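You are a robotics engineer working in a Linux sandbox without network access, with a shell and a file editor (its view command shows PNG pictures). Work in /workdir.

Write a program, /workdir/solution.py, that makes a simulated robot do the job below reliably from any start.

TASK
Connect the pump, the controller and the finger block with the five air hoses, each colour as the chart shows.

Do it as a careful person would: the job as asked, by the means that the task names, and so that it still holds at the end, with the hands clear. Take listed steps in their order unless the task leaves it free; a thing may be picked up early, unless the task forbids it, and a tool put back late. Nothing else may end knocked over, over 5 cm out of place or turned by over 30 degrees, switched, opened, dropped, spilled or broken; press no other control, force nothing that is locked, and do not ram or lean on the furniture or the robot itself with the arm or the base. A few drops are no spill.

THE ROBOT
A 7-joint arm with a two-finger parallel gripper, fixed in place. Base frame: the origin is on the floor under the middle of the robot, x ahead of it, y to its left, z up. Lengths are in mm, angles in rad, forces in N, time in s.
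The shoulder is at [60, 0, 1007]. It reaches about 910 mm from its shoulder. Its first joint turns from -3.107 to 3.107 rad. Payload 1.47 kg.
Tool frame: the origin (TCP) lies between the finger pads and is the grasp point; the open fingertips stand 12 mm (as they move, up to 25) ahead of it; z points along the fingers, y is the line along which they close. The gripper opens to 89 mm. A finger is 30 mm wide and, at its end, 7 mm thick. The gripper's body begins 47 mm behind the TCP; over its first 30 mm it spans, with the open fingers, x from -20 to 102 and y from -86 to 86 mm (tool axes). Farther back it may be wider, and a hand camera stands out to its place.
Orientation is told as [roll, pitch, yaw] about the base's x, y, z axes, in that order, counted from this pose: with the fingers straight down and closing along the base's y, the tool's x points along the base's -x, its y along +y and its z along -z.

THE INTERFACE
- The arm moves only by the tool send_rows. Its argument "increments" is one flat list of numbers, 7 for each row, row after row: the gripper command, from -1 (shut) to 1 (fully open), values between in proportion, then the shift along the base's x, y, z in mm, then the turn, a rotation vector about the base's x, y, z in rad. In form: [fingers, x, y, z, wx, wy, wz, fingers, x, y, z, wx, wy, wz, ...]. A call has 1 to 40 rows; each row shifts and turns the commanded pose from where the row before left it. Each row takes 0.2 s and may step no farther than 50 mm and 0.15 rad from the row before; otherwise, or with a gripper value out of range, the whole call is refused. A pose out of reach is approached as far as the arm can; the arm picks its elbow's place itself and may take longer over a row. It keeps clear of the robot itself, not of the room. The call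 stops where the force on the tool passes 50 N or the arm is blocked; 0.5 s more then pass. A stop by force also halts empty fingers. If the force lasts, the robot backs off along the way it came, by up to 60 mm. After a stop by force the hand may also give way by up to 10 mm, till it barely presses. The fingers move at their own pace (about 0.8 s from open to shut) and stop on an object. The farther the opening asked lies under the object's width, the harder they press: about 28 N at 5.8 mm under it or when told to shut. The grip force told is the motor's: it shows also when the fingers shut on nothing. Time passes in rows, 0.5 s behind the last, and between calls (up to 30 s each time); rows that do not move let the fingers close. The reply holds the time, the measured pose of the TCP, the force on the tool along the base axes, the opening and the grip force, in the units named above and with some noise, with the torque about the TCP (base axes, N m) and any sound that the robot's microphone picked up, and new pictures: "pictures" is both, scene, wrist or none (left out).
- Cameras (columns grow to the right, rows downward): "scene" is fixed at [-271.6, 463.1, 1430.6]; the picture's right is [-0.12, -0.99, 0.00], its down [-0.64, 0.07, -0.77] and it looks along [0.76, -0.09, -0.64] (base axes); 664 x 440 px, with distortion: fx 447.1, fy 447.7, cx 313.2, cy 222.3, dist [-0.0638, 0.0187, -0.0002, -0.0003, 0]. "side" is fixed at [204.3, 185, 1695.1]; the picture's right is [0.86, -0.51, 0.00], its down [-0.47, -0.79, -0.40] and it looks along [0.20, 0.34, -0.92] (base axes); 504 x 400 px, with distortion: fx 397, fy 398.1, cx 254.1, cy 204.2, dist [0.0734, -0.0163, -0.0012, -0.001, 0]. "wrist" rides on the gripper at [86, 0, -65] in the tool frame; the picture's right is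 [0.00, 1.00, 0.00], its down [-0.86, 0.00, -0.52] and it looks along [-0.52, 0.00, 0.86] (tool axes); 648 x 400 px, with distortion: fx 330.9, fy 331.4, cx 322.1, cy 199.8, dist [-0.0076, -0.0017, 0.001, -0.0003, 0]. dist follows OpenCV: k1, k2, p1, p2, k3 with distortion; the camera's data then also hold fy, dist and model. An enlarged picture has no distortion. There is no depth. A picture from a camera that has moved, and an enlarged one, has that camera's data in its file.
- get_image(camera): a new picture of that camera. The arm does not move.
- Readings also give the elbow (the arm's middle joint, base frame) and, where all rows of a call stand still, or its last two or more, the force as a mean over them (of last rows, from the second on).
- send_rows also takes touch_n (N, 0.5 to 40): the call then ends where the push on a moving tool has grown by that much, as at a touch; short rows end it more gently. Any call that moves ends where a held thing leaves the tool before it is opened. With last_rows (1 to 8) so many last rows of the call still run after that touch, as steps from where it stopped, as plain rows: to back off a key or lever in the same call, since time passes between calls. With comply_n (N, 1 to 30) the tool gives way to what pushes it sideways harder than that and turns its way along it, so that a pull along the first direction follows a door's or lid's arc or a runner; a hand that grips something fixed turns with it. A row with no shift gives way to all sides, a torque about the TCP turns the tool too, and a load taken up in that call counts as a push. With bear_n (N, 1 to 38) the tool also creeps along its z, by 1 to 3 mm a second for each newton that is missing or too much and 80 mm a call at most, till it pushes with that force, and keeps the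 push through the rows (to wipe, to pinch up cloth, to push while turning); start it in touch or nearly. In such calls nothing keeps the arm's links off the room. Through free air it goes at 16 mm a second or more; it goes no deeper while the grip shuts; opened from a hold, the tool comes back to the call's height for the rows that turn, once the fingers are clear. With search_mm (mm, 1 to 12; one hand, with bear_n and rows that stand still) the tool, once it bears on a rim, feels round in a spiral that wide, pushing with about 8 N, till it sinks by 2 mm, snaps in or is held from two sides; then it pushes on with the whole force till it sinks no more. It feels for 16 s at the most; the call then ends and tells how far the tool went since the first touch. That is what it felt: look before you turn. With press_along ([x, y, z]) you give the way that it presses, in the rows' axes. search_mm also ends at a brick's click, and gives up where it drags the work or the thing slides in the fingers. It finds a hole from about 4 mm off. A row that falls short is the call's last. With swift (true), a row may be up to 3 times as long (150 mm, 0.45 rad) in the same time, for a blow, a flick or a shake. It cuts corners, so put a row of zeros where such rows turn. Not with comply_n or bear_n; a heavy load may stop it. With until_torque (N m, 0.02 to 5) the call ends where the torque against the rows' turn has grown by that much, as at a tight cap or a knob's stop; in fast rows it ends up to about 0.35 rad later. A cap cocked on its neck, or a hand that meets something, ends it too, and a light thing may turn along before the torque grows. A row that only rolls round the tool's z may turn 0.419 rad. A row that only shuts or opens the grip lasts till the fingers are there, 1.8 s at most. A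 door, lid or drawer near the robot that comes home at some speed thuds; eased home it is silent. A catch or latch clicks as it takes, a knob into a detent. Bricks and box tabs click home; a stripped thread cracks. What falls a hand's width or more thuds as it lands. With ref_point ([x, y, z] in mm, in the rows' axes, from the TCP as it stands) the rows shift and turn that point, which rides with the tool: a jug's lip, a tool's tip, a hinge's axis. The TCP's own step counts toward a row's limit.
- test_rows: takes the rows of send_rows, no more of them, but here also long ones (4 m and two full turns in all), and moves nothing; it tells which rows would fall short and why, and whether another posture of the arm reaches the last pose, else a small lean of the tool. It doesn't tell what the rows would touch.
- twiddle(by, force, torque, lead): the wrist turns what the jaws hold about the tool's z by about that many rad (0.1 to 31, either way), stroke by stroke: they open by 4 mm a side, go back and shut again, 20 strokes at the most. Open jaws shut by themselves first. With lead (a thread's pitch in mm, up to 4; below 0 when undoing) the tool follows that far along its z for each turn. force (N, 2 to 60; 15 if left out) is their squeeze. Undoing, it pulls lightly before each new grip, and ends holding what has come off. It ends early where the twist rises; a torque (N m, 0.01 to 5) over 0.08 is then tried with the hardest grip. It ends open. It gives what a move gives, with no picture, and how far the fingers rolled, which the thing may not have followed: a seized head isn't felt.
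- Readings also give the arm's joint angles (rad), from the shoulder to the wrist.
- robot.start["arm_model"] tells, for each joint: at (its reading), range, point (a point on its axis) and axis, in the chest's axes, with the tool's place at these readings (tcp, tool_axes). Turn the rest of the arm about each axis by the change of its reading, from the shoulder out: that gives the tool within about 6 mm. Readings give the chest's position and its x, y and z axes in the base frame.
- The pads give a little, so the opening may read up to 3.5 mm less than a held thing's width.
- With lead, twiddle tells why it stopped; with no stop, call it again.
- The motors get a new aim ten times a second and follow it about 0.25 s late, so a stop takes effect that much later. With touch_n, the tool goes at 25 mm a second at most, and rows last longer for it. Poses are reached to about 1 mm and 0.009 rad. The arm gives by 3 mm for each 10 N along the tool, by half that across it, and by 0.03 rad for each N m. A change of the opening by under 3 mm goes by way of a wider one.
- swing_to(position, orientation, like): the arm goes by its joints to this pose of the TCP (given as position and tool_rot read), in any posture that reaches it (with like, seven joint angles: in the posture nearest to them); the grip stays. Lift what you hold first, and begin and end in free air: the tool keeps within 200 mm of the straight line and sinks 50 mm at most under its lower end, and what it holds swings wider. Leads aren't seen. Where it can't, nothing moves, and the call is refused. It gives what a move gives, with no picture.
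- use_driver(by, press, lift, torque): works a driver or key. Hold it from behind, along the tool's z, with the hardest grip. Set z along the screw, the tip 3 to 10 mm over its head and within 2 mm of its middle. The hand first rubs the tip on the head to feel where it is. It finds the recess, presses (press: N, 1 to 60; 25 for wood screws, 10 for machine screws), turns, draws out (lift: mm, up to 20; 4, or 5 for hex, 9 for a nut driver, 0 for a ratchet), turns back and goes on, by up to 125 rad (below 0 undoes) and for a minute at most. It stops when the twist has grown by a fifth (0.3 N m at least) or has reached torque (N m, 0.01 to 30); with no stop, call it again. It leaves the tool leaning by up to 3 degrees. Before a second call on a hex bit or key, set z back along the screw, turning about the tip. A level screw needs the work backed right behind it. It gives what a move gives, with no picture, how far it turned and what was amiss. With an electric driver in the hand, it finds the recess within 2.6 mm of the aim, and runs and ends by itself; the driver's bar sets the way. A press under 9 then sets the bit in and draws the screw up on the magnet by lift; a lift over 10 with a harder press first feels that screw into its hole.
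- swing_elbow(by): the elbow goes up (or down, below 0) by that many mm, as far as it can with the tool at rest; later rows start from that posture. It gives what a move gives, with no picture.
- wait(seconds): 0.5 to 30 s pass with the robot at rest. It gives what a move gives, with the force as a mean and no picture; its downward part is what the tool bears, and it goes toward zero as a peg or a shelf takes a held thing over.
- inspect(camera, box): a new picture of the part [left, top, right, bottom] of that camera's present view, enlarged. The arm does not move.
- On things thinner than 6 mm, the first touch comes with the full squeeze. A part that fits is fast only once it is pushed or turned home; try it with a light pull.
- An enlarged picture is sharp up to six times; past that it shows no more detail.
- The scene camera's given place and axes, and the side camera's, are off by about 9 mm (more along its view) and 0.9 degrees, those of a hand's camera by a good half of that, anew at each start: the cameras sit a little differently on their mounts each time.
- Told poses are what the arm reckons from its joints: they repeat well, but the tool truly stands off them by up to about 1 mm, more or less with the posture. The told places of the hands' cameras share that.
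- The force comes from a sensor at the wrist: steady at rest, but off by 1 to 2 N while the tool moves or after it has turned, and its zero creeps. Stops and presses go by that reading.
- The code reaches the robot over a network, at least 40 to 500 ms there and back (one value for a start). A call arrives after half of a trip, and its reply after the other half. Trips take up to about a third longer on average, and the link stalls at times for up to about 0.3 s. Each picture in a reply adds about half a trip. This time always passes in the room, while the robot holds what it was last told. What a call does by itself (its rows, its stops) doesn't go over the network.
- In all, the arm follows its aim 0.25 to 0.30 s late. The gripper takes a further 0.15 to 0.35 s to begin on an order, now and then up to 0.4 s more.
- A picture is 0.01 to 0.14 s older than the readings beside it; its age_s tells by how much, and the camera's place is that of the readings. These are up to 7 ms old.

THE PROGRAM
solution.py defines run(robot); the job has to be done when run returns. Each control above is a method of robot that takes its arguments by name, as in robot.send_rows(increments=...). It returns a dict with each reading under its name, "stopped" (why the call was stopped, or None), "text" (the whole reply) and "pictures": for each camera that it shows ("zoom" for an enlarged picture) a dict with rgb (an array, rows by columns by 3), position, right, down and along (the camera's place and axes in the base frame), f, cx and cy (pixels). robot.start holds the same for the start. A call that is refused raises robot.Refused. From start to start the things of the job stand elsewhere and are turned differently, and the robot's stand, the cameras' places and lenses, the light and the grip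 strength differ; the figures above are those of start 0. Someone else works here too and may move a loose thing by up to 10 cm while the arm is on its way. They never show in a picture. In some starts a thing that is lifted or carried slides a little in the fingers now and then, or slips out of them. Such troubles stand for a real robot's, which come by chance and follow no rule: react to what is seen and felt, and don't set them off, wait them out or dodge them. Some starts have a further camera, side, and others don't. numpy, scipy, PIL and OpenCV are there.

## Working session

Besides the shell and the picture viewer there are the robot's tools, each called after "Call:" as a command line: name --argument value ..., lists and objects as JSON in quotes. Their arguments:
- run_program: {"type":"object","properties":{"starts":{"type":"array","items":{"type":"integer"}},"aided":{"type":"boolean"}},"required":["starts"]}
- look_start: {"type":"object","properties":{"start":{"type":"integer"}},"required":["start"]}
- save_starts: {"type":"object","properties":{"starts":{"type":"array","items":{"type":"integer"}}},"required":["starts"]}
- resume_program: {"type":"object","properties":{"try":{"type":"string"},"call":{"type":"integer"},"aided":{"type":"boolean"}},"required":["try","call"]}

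Start 0 reads:
time: 0.0
position: [374.7, 114.0, 1083.7]
tool_rot: [-0.004, 0.002, -0.002]
force: [0.0, 0.0, 0.0]
wrist_torque: [0.0, 0.0, 0.0]
width: 88.8
finger_force: 0.1
joint angles: [1.208, -0.632, -0.606, 2.147, -0.344, 1.541, -2.429]
elbow: [39.0, -139.9, 1269.1]
chest position: [-0.0, -0.3, 1007.2]
chest axes: [[1.0, 0.0, 0.0], [0.0, 1.0, 0.0], [0.0, 0.0, 1.0]]
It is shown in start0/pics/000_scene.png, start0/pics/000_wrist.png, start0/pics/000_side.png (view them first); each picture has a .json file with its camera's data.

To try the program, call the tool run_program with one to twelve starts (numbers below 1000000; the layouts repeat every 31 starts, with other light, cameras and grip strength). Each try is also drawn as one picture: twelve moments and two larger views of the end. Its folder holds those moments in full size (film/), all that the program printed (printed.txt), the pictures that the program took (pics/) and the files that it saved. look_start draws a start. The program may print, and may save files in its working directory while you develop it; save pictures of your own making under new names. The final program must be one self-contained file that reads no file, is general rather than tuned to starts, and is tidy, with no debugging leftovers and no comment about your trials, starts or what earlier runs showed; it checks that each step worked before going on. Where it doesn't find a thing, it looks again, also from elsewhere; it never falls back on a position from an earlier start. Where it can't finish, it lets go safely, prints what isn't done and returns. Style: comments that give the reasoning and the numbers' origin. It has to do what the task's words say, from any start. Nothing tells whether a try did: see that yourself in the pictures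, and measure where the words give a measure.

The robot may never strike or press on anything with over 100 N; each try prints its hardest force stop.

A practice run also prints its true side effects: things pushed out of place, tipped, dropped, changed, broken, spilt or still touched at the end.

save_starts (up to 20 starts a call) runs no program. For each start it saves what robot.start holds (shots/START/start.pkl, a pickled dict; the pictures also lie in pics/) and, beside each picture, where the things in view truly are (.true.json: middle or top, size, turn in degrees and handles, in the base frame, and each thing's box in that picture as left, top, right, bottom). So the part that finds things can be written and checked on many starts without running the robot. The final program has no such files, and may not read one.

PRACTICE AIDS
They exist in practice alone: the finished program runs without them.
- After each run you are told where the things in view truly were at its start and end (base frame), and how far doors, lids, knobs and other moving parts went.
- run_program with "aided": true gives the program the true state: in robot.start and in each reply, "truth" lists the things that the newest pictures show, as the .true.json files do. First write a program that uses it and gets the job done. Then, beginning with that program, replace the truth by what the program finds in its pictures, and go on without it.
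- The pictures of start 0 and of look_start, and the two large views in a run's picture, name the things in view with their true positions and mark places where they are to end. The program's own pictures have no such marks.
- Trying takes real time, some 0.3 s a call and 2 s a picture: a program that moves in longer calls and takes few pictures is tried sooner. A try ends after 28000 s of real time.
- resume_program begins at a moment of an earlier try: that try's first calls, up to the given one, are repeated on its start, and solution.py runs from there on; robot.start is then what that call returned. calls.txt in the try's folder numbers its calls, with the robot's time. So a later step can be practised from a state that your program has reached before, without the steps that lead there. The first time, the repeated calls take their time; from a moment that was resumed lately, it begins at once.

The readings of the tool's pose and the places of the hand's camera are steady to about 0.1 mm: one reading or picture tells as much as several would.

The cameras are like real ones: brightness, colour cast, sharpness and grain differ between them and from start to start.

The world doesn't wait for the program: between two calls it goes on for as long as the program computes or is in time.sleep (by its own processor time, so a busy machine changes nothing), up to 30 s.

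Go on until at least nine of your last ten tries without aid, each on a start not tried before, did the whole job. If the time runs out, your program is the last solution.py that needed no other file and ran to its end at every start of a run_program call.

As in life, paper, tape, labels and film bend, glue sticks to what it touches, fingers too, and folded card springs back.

```bash
cd /workdir; ls -laR . | head -50; cat start0/pics/*.json; nproc; free -g; python3 -V
```

```text
.:
total 16
drwxr-xr-x  4 agent agent 4096 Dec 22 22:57 .
drwxr-xr-x 22 root  root  4096 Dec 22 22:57 ..
drwxr-xr-x  2 agent agent 4096 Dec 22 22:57 pics
drwxr-xr-x  3 agent agent 4096 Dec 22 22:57 start0

./pics:
total 8
drwxr-xr-x 2 agent agent 4096 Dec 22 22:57 .
drwxr-xr-x 4 agent agent 4096 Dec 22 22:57 ..

./start0:
total 12
drwxr-xr-x 3 agent agent 4096 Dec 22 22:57 .
drwxr-xr-x 4 agent agent 4096 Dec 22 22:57 ..
drwxr-xr-x 2 agent agent 4096 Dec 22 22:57 pics

./start0/pics:
total 1144
drwxr-xr-x 2 agent agent   4096 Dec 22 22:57 .
drwxr-xr-x 3 agent agent   4096 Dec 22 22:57 ..
-rw-r--r-- 1 agent agent    278 Jan  1  1970 000_scene.json
-rw-r--r-- 1 agent agent 483555 Jan  1  1970 000_scene.png
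-rw-r--r-- 1 agent agent    272 Jan  1  1970 000_side.json
-rw-r--r-- 1 agent agent 344273 Jan  1  1970 000_side.png
-rw-r--r-- 1 agent agent    272 Jan  1  1970 000_wrist.json
-rw-r--r-- 1 agent agent 315061 Jan  1  1970 000_wrist.png
{"position": [-271.6, 463.1, 1430.6], "right": [-0.1151, -0.9934, 0.0], "down": [-0.6357, 0.0736, -0.7684], "along": [0.7633, -0.0884, -0.6399], "f": 447.1, "cx": 313.2, "cy": 222.3, "fy": 447.7, "dist": [-0.0638, 0.0187, -0.0002, -0.0003, 0], "model": "radial", "age_s": 0.027}{"position": [204.3, 185.0, 1695.1], "right": [0.8601, -0.5101, 0.0], "down": [-0.468, -0.7891, -0.398], "along": [0.203, 0.3423, -0.9174], "f": 397.0, "cx": 254.1, "cy": 204.2, "fy": 398.1, "dist": [0.0734, -0.0163, -0.0012, -0.001, 0], "model": "radial", "age_s": 0.042}{"position": [289.0, 114.1, 1148.2], "right": [0.0023, 1.0, -0.0026], "down": [0.8554, -0.0006, 0.518], "along": [0.518, -0.0034, -0.8554], "f": 330.9, "cx": 322.1, "cy": 199.8, "fy": 331.4, "dist": [-0.0076, -0.0017, 0.001, -0.0003, 0], "model": "radial", "age_s": 0.049}2
               total        used        free      shared  buff/cache   available
Mem:               3           0           3           0           0           3
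Swap:              0           0           0
Python 3.13.15
```

View /workdir/start0/pics/000_scene.png

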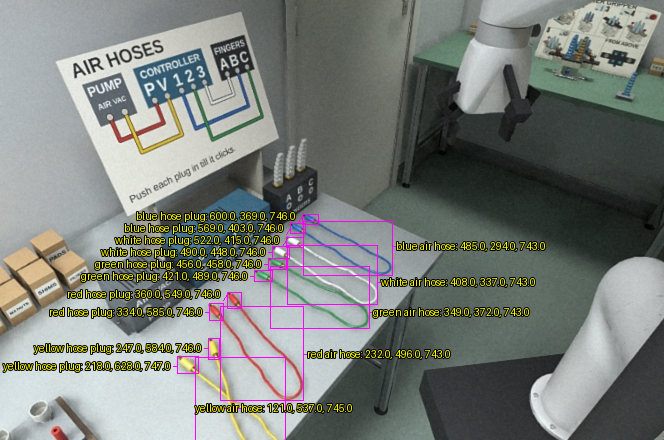

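View /workdir/start0/pics/000_wrist.png

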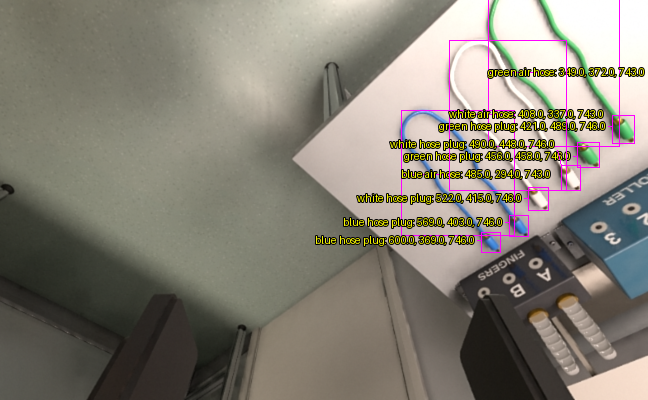

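View /workdir/start0/pics/000_side.png

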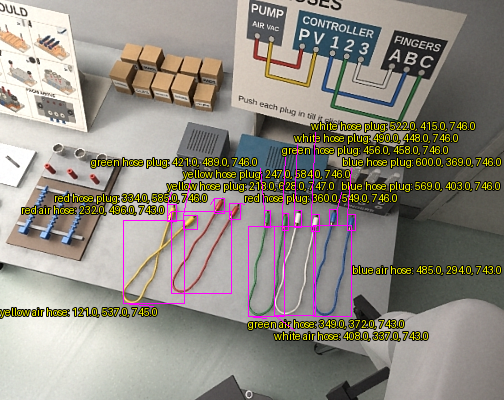

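Call:
save_starts --starts '[0,1,2,3,4,5,6,7,8,9,10,11,12,13,14,15]'

```text
shots/0: start.pkl, pics/000_scene.true.json, pics/000_wrist.true.json, pics/000_side.true.json
shots/1: start.pkl, pics/000_scene.true.json, pics/000_wrist.true.json, pics/000_side.true.json
shots/2: start.pkl, pics/000_scene.true.json, pics/000_wrist.true.json, pics/000_side.true.json
shots/3: start.pkl, pics/000_scene.true.json, pics/000_wrist.true.json, pics/000_side.true.json
shots/4: start.pkl, pics/000_scene.true.json, pics/000_wrist.true.json, pics/000_side.true.json
shots/5: start.pkl, pics/000_scene.true.json, pics/000_wrist.true.json, pics/000_side.true.json
shots/6: start.pkl, pics/000_scene.true.json, pics/000_wrist.true.json, pics/000_side.true.json
shots/7: start.pkl, pics/000_scene.true.json, pics/000_wrist.true.json, pics/000_side.true.json
shots/8: start.pkl, pics/000_scene.true.json, pics/000_wrist.true.json, pics/000_side.true.json
shots/9: start.pkl, pics/000_scene.true.json, pics/000_wrist.true.json, pics/000_side.true.json
shots/10: start.pkl, pics/000_scene.true.json, pics/000_wrist.true.json, pics/000_side.true.json
shots/11: start.pkl, pics/000_scene.true.json, pics/000_wrist.true.json, pics/000_side.true.json
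shots/12: start.pkl, pics/000_scene.true.json, pics/000_wrist.true.json, pics/000_side.true.json
shots/13: start.pkl, pics/000_scene.true.json, pics/000_wrist.true.json, pics/000_side.true.json
shots/14: start.pkl, pics/000_scene.true.json, pics/000_wrist.true.json, pics/000_side.true.json
shots/15: start.pkl, pics/000_scene.true.json, pics/000_wrist.true.json, pics/000_side.true.json
```

Call:
save_starts --starts '[16,17,18,19,20,21,22,23,24,25,26,27,28,29,30]'

```text
shots/16: start.pkl, pics/000_scene.true.json, pics/000_wrist.true.json, pics/000_side.true.json
shots/17: start.pkl, pics/000_scene.true.json, pics/000_wrist.true.json, pics/000_side.true.json
shots/18: start.pkl, pics/000_scene.true.json, pics/000_wrist.true.json, pics/000_side.true.json
shots/19: start.pkl, pics/000_scene.true.json, pics/000_wrist.true.json, pics/000_side.true.json
shots/20: start.pkl, pics/000_scene.true.json, pics/000_wrist.true.json, pics/000_side.true.json
shots/21: start.pkl, pics/000_scene.true.json, pics/000_wrist.true.json, pics/000_side.true.json
shots/22: start.pkl, pics/000_scene.true.json, pics/000_wrist.true.json, pics/000_side.true.json
shots/23: start.pkl, pics/000_scene.true.json, pics/000_wrist.true.json, pics/000_side.true.json
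shots/24: start.pkl, pics/000_scene.true.json, pics/000_wrist.true.json, pics/000_side.true.json
shots/25: start.pkl, pics/000_scene.true.json, pics/000_wrist.true.json, pics/000_side.true.json
shots/26: start.pkl, pics/000_scene.true.json, pics/000_wrist.true.json, pics/000_side.true.json
shots/27: start.pkl, pics/000_scene.true.json, pics/000_wrist.true.json, pics/000_side.true.json
shots/28: start.pkl, pics/000_scene.true.json, pics/000_wrist.true.json, pics/000_side.true.json
shots/29: start.pkl, pics/000_scene.true.json, pics/000_wrist.true.json, pics/000_side.true.json
shots/30: start.pkl, pics/000_scene.true.json, pics/000_wrist.true.json, pics/000_side.true.json
```

```bash
cd /workdir; ls -R shots/0; cat shots/0/pics/000_side.true.json; python3 -c "
import pickle
d=pickle.load(open('shots/0/start.pkl','rb'))
for k,v in d.items():
    if k=='pictures':
        for c,p in v.items():
            print(c,{a:(b.shape if hasattr(b,'shape') else b) for a,b in p.items()})
    else: print(k,v)
"; pip list 2>/dev/null
```

```text
shots/0:
pics
start.pkl

shots/0/pics:
000_scene.json
000_scene.png
000_scene.true.json
000_side.json
000_side.png
000_side.true.json
000_wrist.json
000_wrist.png
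000_wrist.true.json
{"time_s": 0.0, "things": [{"name": "red air hose", "centre": [232.0, 496.0, 743.0], "corners": [[154.0, 433.0, 743.0], [342.0, 539.0, 746.0], [317.0, 573.0, 746.0], [138.0, 462.0, 743.0]], "top_z": 746.0, "box": [171, 211, 231, 293]}, {"name": "red hose plug", "centre": [334.0, 585.0, 746.0], "size": [13.0, 13.0, 45.0], "yaw": -56.0, "tilt": 90, "foot_top_z": [740.0, 753.0], "box": [214, 198, 224, 213]}, {"name": "red hose plug", "centre": [360.0, 549.0, 746.0], "size": [13.0, 13.0, 45.0], "yaw": -59.0, "tilt": 90, "foot_top_z": [740.0, 753.0], "box": [229, 203, 240, 219]}, {"name": "yellow air hose", "centre": [121.0, 537.0, 745.0], "corners": [[45.0, 470.0, 742.0], [228.0, 578.0, 746.0], [204.0, 613.0, 746.0], [29.0, 501.0, 742.0]], "top_z": 749.0, "box": [123, 220, 184, 303]}, {"name": "yellow hose plug", "centre": [218.0, 628.0, 747.0], "size": [13.0, 13.0, 45.0], "yaw": 136.0, "tilt": 95, "foot_top_z": [739.0, 756.0], "box": [167, 204, 176, 221]}, {"name": "yellow hose plug", "centre": [247.0, 584.0, 746.0], "size": [13.0, 13.0, 45.0], "yaw": 108.0, "tilt": 90, "foot_top_z": [740.0, 753.0], "box": [183, 215, 197, 229]}, {"name": "blue air hose", "centre": [485.0, 294.0, 743.0], "corners": [[422.0, 212.0, 743.0], [585.0, 355.0, 746.0], [554.0, 389.0, 746.0], [401.0, 234.0, 742.0]], "top_z": 746.0, "box": [313, 225, 351, 316]}, {"name": "blue hose plug", "centre": [569.0, 403.0, 746.0], "size": [13.0, 13.0, 45.0], "yaw": -47.0, "tilt": 90, "foot_top_z": [740.0, 753.0], "box": [329, 209, 337, 225]}, {"name": "blue hose plug", "centre": [600.0, 369.0, 746.0], "size": [13.0, 13.0, 45.0], "yaw": -47.0, "tilt": 90, "foot_top_z": [740.0, 753.0], "box": [347, 214, 355, 230]}, {"name": "green air hose", "centre": [349.0, 372.0, 743.0], "corners": [[268.0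, 314.0, 743.0], [301.0, 291.0, 743.0], [442.0, 443.0, 746.0], [408.0, 473.0, 746.0]], "top_z": 746.0, "box": [248, 226, 284, 316]}, {"name": "green hose plug", "centre": [421.0, 489.0, 746.0], "size": [13.0, 13.0, 45.0], "yaw": -41.0, "tilt": 90, "foot_top_z": [740.0, 753.0], "box": [264, 210, 270, 227]}, {"name": "green hose plug", "centre": [456.0, 458.0, 746.0], "size": [13.0, 13.0, 45.0], "yaw": -41.0, "tilt": 90, "foot_top_z": [740.0, 753.0], "box": [282, 213, 288, 230]}, {"name": "white air hose", "centre": [408.0, 337.0, 743.0], "corners": [[324.0, 286.0, 743.0], [354.0, 260.0, 743.0], [507.0, 401.0, 746.0], [475.0, 434.0, 746.0]], "top_z": 746.0, "box": [274, 226, 315, 315]}, {"name": "white hose plug", "centre": [490.0, 448.0, 746.0], "size": [13.0, 13.0, 45.0], "yaw": -46.0, "tilt": 90, "foot_top_z": [740.0, 753.0], "box": [294, 210, 301, 227]}, {"name": "white hose plug", "centre": [522.0, 415.0, 746.0], "size": [13.0, 13.0, 45.0], "yaw": -46.0, "tilt": 90, "foot_top_z": [740.0, 753.0], "box": [311, 214, 319, 231]}]}stopped None
text time: 0.0
position: [374.7, 114.0, 1083.7]
tool_rot: [-0.004, 0.002, -0.002]
force: [0.0, 0.0, 0.0]
wrist_torque: [0.0, 0.0, 0.0]
width: 88.8
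finger_force: 0.1
joint angles: [1.208, -0.632, -0.606, 2.147, -0.344, 1.541, -2.429]
elbow: [39.0, -139.9, 1269.1]
chest position: [-0.0, -0.3, 1007.2]
chest axes: [[1.0, 0.0, 0.0], [0.0, 1.0, 0.0], [0.0, 0.0, 1.0]]
time 0.0
position [374.7, 114.0, 1083.7]
tool_rot [-0.004, 0.002, -0.002]
force [0.0, 0.0, 0.0]
wrist_torque [0.0, 0.0, 0.0]
width 88.8
finger_force 0.1
joint angles [1.208, -0.632, -0.606, 2.147, -0.344, 1.541, -2.429]
elbow [39.0, -139.9, 1269.1]
chest position [-0.0, -0.3, 1007.2]
chest axes [[1.0, 0.0, 0.0], [0.0, 1.0, 0.0], [0.0, 0.0, 1.0]]
scene {'position': (3,), 'right': (3,), 'down': (3,), 'along': (3,), 'f': 447.1, 'cx': 313.2, 'cy': 222.3, 'fy': 447.7, 'dist': (5,), 'model': 'radial', 'age_s': 0.027, 'rgb': (440, 664, 3)}
wrist {'position': (3,), 'right': (3,), 'down': (3,), 'along': (3,), 'f': 330.9, 'cx': 322.1, 'cy': 199.8, 'fy': 331.4, 'dist': (5,), 'model': 'radial', 'age_s': 0.049, 'rgb': (400, 648, 3)}
side {'position': (3,), 'right': (3,), 'down': (3,), 'along': (3,), 'f': 397.0, 'cx': 254.1, 'cy': 204.2, 'fy': 398.1, 'dist': (5,), 'model': 'radial', 'age_s': 0.042, 'rgb': (400, 504, 3)}
arm_model {'at': [1.20829, -0.63146, -0.6058, 2.14693, -0.34435, 1.5406, -2.43002], 'range': [[-3.05433, 3.05433], [-2.02458, 2.05949], [-3.05433, 3.05433], [-0.05236, 3.15905], [-3.05433, 3.05433], [-1.65806, 3.10669], [-3.05433, 3.05433]], 'point': [[60.0, 0.0, 0.0], [60.0, 0.0, 0.0], [-1.3, -161.7, 236.5], [39.0, -139.8, 262.0], [317.3, 65.2, 323.7], [317.3, 65.2, 323.7], [374.8, 114.5, 226.5]], 'axis': [[0.0, 0.0, 1.0], [-0.935, 0.3546, 0.0], [-0.2094, -0.552, 0.8071], [-0.6057, 0.7212, 0.3362], [0.7578, 0.6517, -0.0328], [-0.652, 0.7582, -0.0014], [-0.0011, -0.0027, -1.0]], 'slides': [False, False, False, False, False, False, False], 'tcp': [374.7, 114.1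, 76.7], 'tool_axes': [[-1.0, 0.0012, 0.0011], [0.0012, 1.0, -0.0027], [-0.0011, -0.0027, -1.0]]}
```

```bash
cd /workdir; mkdir -p dev/v; cat > dev/mont.py <<'E'
import sys,pickle,numpy as np,cv2
def mont(ims,cols,path):
    h=max(i.shape[0] for i in ims);w=max(i.shape[1] for i in ims)
    rows=(len(ims)+cols-1)//cols
    M=np.zeros((rows*h,cols*w,3),np.uint8)
    for k,i in enumerate(ims):
        r,c=divmod(k,cols);M[r*h:r*h+i.shape[0],c*w:c*w+i.shape[1]]=i
    cv2.imwrite(path,M[...,::-1])
if __name__=='__main__':
    cam=sys.argv[1];ims=[]
    for s in map(int,sys.argv[3:]):
        d=pickle.load(open(f'shots/{s}/start.pkl','rb'))
        if cam in d['pictures']:
            im=d['pictures'][cam]['rgb'].copy();cv2.putText(im,str(s),(5,25),0,.8,(255,0,255),2);ims.append(im)
    mont(ims,3,sys.argv[2])
E
python3 dev/mont.py scene dev/v/a.png 0 1 2 3 4 5 6 7 8; python3 dev/mont.py side dev/v/b.png 0 1 2 3 4 5 6 7 8; python3 dev/mont.py wrist dev/v/c.png 0 1 2 3 4 5 6 7 8
```

```text
(no output)
```

View /workdir/dev/v/a.png

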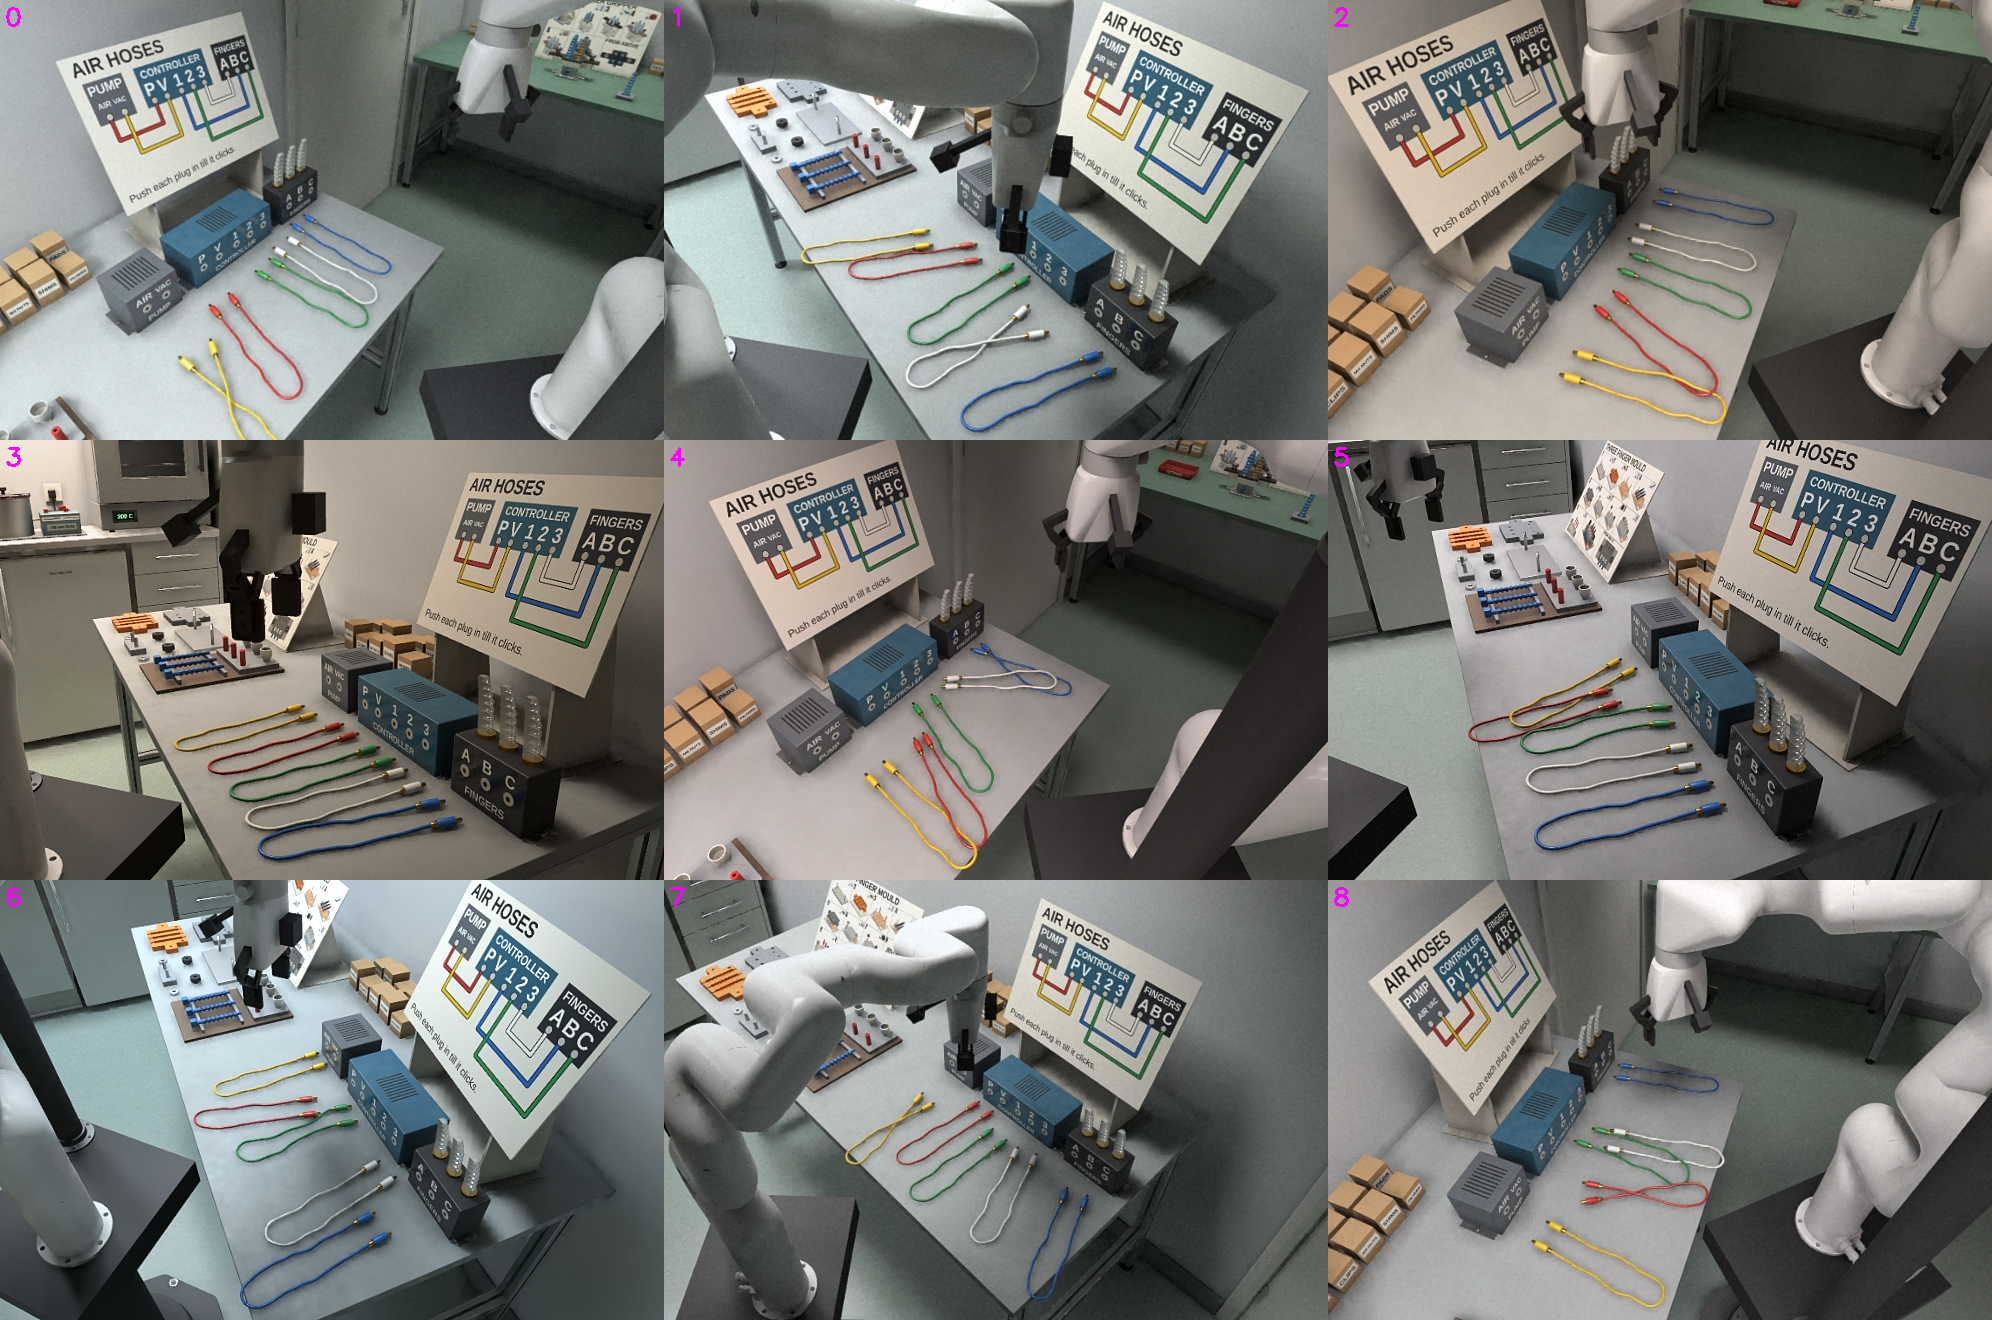

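View /workdir/dev/v/b.png

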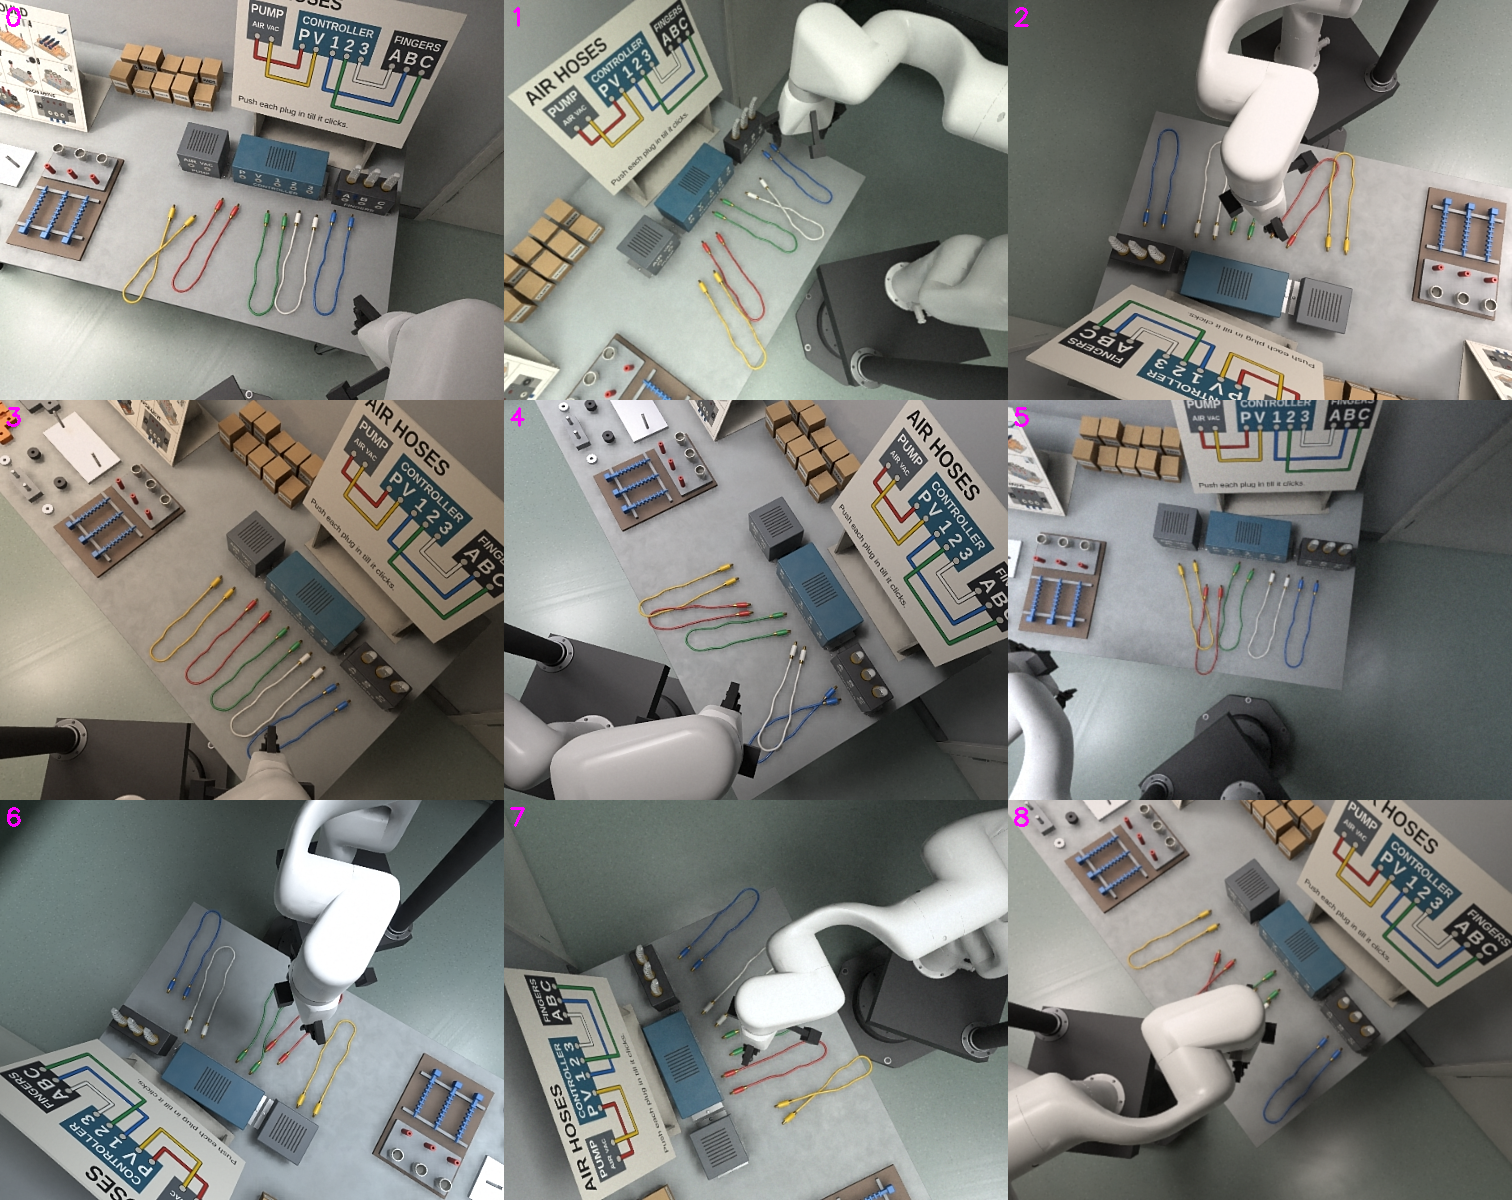

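```bash
cd /workdir; python3 dev/mont.py scene dev/v/a.png 9 10 11 12 13 14 15 16 17 18 19 20; python3 dev/mont.py scene dev/v/b.png 21 22 23 24 25 26 27 28 29 30
python3 - <<'E'
import pickle,json,numpy as np
for s in range(31):
    d=pickle.load(open(f'shots/{s}/start.pkl','rb'))
    P={}
    for c in d['pictures']:
        for t in json.load(open(f'shots/{s}/pics/000_{c}.true.json'))['things']:
            P[(t['name'],tuple(t['centre']))]=t
    pl=np.array([k[1] for k in P if 'plug' in k[0]])
    print(s,d['position'],np.round(d['tool_rot'],2),d['chest position'],len(pl),pl.mean(0).round(),pl[:,2].max(),np.linalg.norm(pl[:,:2]-[60,0],axis=1).round().max(),set(k[0] for k in P if 'hose' not in k[0]), d['joint angles'])
E
```

```text
0 [374.7, 114.0, 1083.7] [-0.  0. -0.] [-0.0, -0.3, 1007.2] 10 [422. 493. 746.] 747.0 654.0 set() [1.208, -0.632, -0.606, 2.147, -0.344, 1.541, -2.429]
1 [388.9, 250.9, 1051.7] [0. 0. 0.] [0.1, 0.1, 1007.1] 10 [361. 412. 746.] 748.0 558.0 set() [0.716, -0.223, -0.058, 2.033, -0.014, 1.332, -2.478]
2 [401.1, 352.6, 1056.8] [0. 0. 0.] [-0.0, 0.1, 1007.0] 10 [434. 338. 746.] 746.0 595.0 set() [0.777, 0.037, 0.026, 1.74, -0.002, 1.365, -2.339]
3 [345.4, 127.5, 1046.0] [0. 0. 0.] [0.0, 0.1, 1007.0] 10 [378. 424. 746.] 746.0 581.0 set() [1.101, -0.675, -0.497, 2.321, -0.305, 1.438, -2.4]
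4 [378.6, 99.2, 1109.8] [-0.  0.  0.] [-0.0, -0.1, 1007.1] 10 [402. 370. 746.] 749.0 570.0 set() [1.182, -0.621, -0.597, 2.065, -0.335, 1.611, -2.477]
5 [-15.2, 518.8, 1025.4] [-0.  0. -0.] [-0.0, -0.1, 1006.7] 10 [441. 494. 746.] 747.0 679.0 {'finger core'} [1.709, 0.157, 0.007, 1.681, 0.0, 1.304, -1.424]
6 [266.5, 366.3, 1067.2] [0. 0. 0.] [0.1, 0.1, 1007.1] 10 [396. 395. 746.] 746.0 623.0 set() [1.059, -0.199, -0.002, 1.965, 0.0, 1.375, -2.084]
7 [402.9, 350.1, 1062.1] [0. 0. 0.] [-0.0, 0.1, 1006.9] 10 [470. 380. 746.] 748.0 635.0 set() [0.77, 0.037, 0.026, 1.726, -0.002, 1.379, -2.344]
8 [417.2, 175.2, 1019.0] [0. 0. 0.] [0.1, 0.0, 1007.1] 10 [414. 349. 746.] 748.0 610.0 set() [1.23, -0.356, -0.674, 2.164, -0.23, 1.267, -2.484]
9 [368.3, 143.2, 1107.4] [0. 0. 0.] [-0.0, 0.0, 1007.1] 10 [338. 507. 746.] 746.0 708.0 set() [1.136, -0.543, -0.501, 2.065, -0.25, 1.564, -2.442]
10 [347.4, 405.8, 1120.8] [-0.  0.  0.] [0.0, 0.2, 1007.0] 10 [451. 360. 746.] 747.0 609.0 set() [0.949, 0.089, 0.007, 1.494, 0.0, 1.56, -2.185]
11 [365.2, 389.3, 1095.9] [-0. -0.  0.] [-0.0, 0.0, 1006.8] 10 [408. 347. 746.] 746.0 598.0 set() [0.892, 0.065, 0.017, 1.595, -0.007, 1.484, -2.232]
12 [469.1, 255.2, 1102.2] [0. 0. 0.] [0.1, -0.2, 1007.1] 10 [390. 369. 746.] 747.0 551.0 set() [0.475, 0.021, 0.084, 1.63, -0.002, 1.491, -2.583]
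13 [472.5, 56.9, 1078.6] [0. 0. 0.] [-0.1, 0.1, 1007.0] 10 [374. 389. 746.] 746.0 560.0 set() [1.539, -0.59, -1.052, 1.915, -0.504, 1.55, -2.56]
14 [18.1, 364.8, 1088.9] [0. 0. 0.] [-0.1, 0.1, 1007.0] 10 [431. 418. 746.] 747.0 643.0 {'finger core'} [1.681, -0.374, 0.003, 2.061, 0.0, 1.452, -1.457]
15 [403.2, 56.7, 1108.6] [0. 0. 0.] [0.1, -0.1, 1007.0] 10 [361. 431. 746.] 746.0 641.0 set() [1.435, -0.777, -0.798, 2.012, -0.531, 1.71, -2.417]
16 [377.7, 103.1, 1067.6] [0. 0. 0.] [-0.0, -0.1, 1007.0] 10 [338. 420. 746.] 746.0 607.0 set() [1.203, -0.66, -0.635, 2.197, -0.374, 1.508, -2.442]
17 [240.1, 356.8, 1048.1] [0. 0. 0.] [0.1, 0.0, 1007.1] 10 [345. 429. 746.] 747.0 589.0 set() [1.038, -0.271, 0.056, 2.087, 0.016, 1.323, -2.053]
18 [415.2, 48.5, 1112.1] [0. 0. 0.] [0.1, -0.1, 1007.0] 10 [407. 381. 746.] 746.0 575.0 set() [1.429, -0.744, -0.827, 1.974, -0.527, 1.703, -2.464]
19 [408.7, 105.3, 1070.5] [0. 0. 0.] [0.0, -0.1, 1007.0] 10 [462. 375. 746.] 746.0 621.0 set() [1.332, -0.602, -0.768, 2.105, -0.407, 1.503, -2.452]
20 [258.9, 346.5, 1052.5] [0. 0. 0.] [-0.2, 0.0, 1006.9] 10 [335. 509. 746.] 746.0 722.0 set() [1.025, -0.271, 0.023, 2.075, 0.005, 1.337, -2.098]
21 [432.9, 312.1, 1044.7] [0. 0. 0.] [0.0, -0.0, 1006.9] 10 [509. -62. 747.] 752.0 505.0 {'vent riser'} [0.66, 0.023, 0.038, 1.791, -0.002, 1.328, -2.443]
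22 [426.1, 321.9, 1061.2] [0. 0. 0.] [0.0, -0.1, 1007.0] 10 [481.   1. 746.] 746.0 486.0 {'vent riser'} [0.686, 0.028, 0.035, 1.738, 0.0, 1.377, -2.421]
23 [444.0, 102.6, 1119.6] [0. 0. 0.] [0.0, -0.0, 1007.1] 10 [425. 402. 746.] 747.0 589.0 set() [1.557, -0.555, -0.932, 1.848, -0.44, 1.641, -2.47]
24 [372.8, 274.4, 1082.5] [0. 0. 0.] [-0.0, 0.1, 1007.1] 10 [444. 415. 746.] 746.0 608.0 set() [0.778, -0.213, -0.051, 1.934, -0.012, 1.419, -2.412]
25 [386.2, 65.7, 1106.0] [ 0.  0. -0.] [0.2, 0.2, 1006.8] 10 [411. 497. 746.] 746.0 691.0 set() [1.36, -0.768, -0.728, 2.063, -0.485, 1.688, -2.414]
26 [389.1, 365.0, 1098.6] [0. 0. 0.] [-0.1, -0.0, 1007.1] 10 [447. 469. 746.] 748.0 672.0 set() [0.817, 0.052, 0.023, 1.602, -0.002, 1.487, -2.304]
27 [463.0, -1.6, 1018.8] [ 0.  0. -0.] [-0.0, -0.0, 1007.0] 10 [485. 337. 746.] 747.0 610.0 set() [1.016, -0.421, -0.871, 2.143, -0.332, 1.295, -2.855]
28 [351.0, 402.3, 1124.0] [0. 0. 0.] [-0.1, -0.0, 1007.2] 10 [417. 404. 746.] 747.0 636.0 set() [0.937, 0.089, 0.009, 1.485, 0.0, 1.569, -2.199]
29 [367.9, 309.5, 1121.0] [0. 0. 0.] [-0.0, 0.0, 1006.9] 10 [330. 407. 746.] 747.0 558.0 set() [0.787, -0.126, 0.002, 1.737, 0.0, 1.531, -2.354]
30 [86.9, 432.1, 1016.7] [0. 0. 0.] [0.2, 0.0, 1007.0] 10 [457. 388. 746.] 746.0 647.0 {'finger core'} [1.491, -0.15, 0.017, 2.059, 0.003, 1.232, -1.635]
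```

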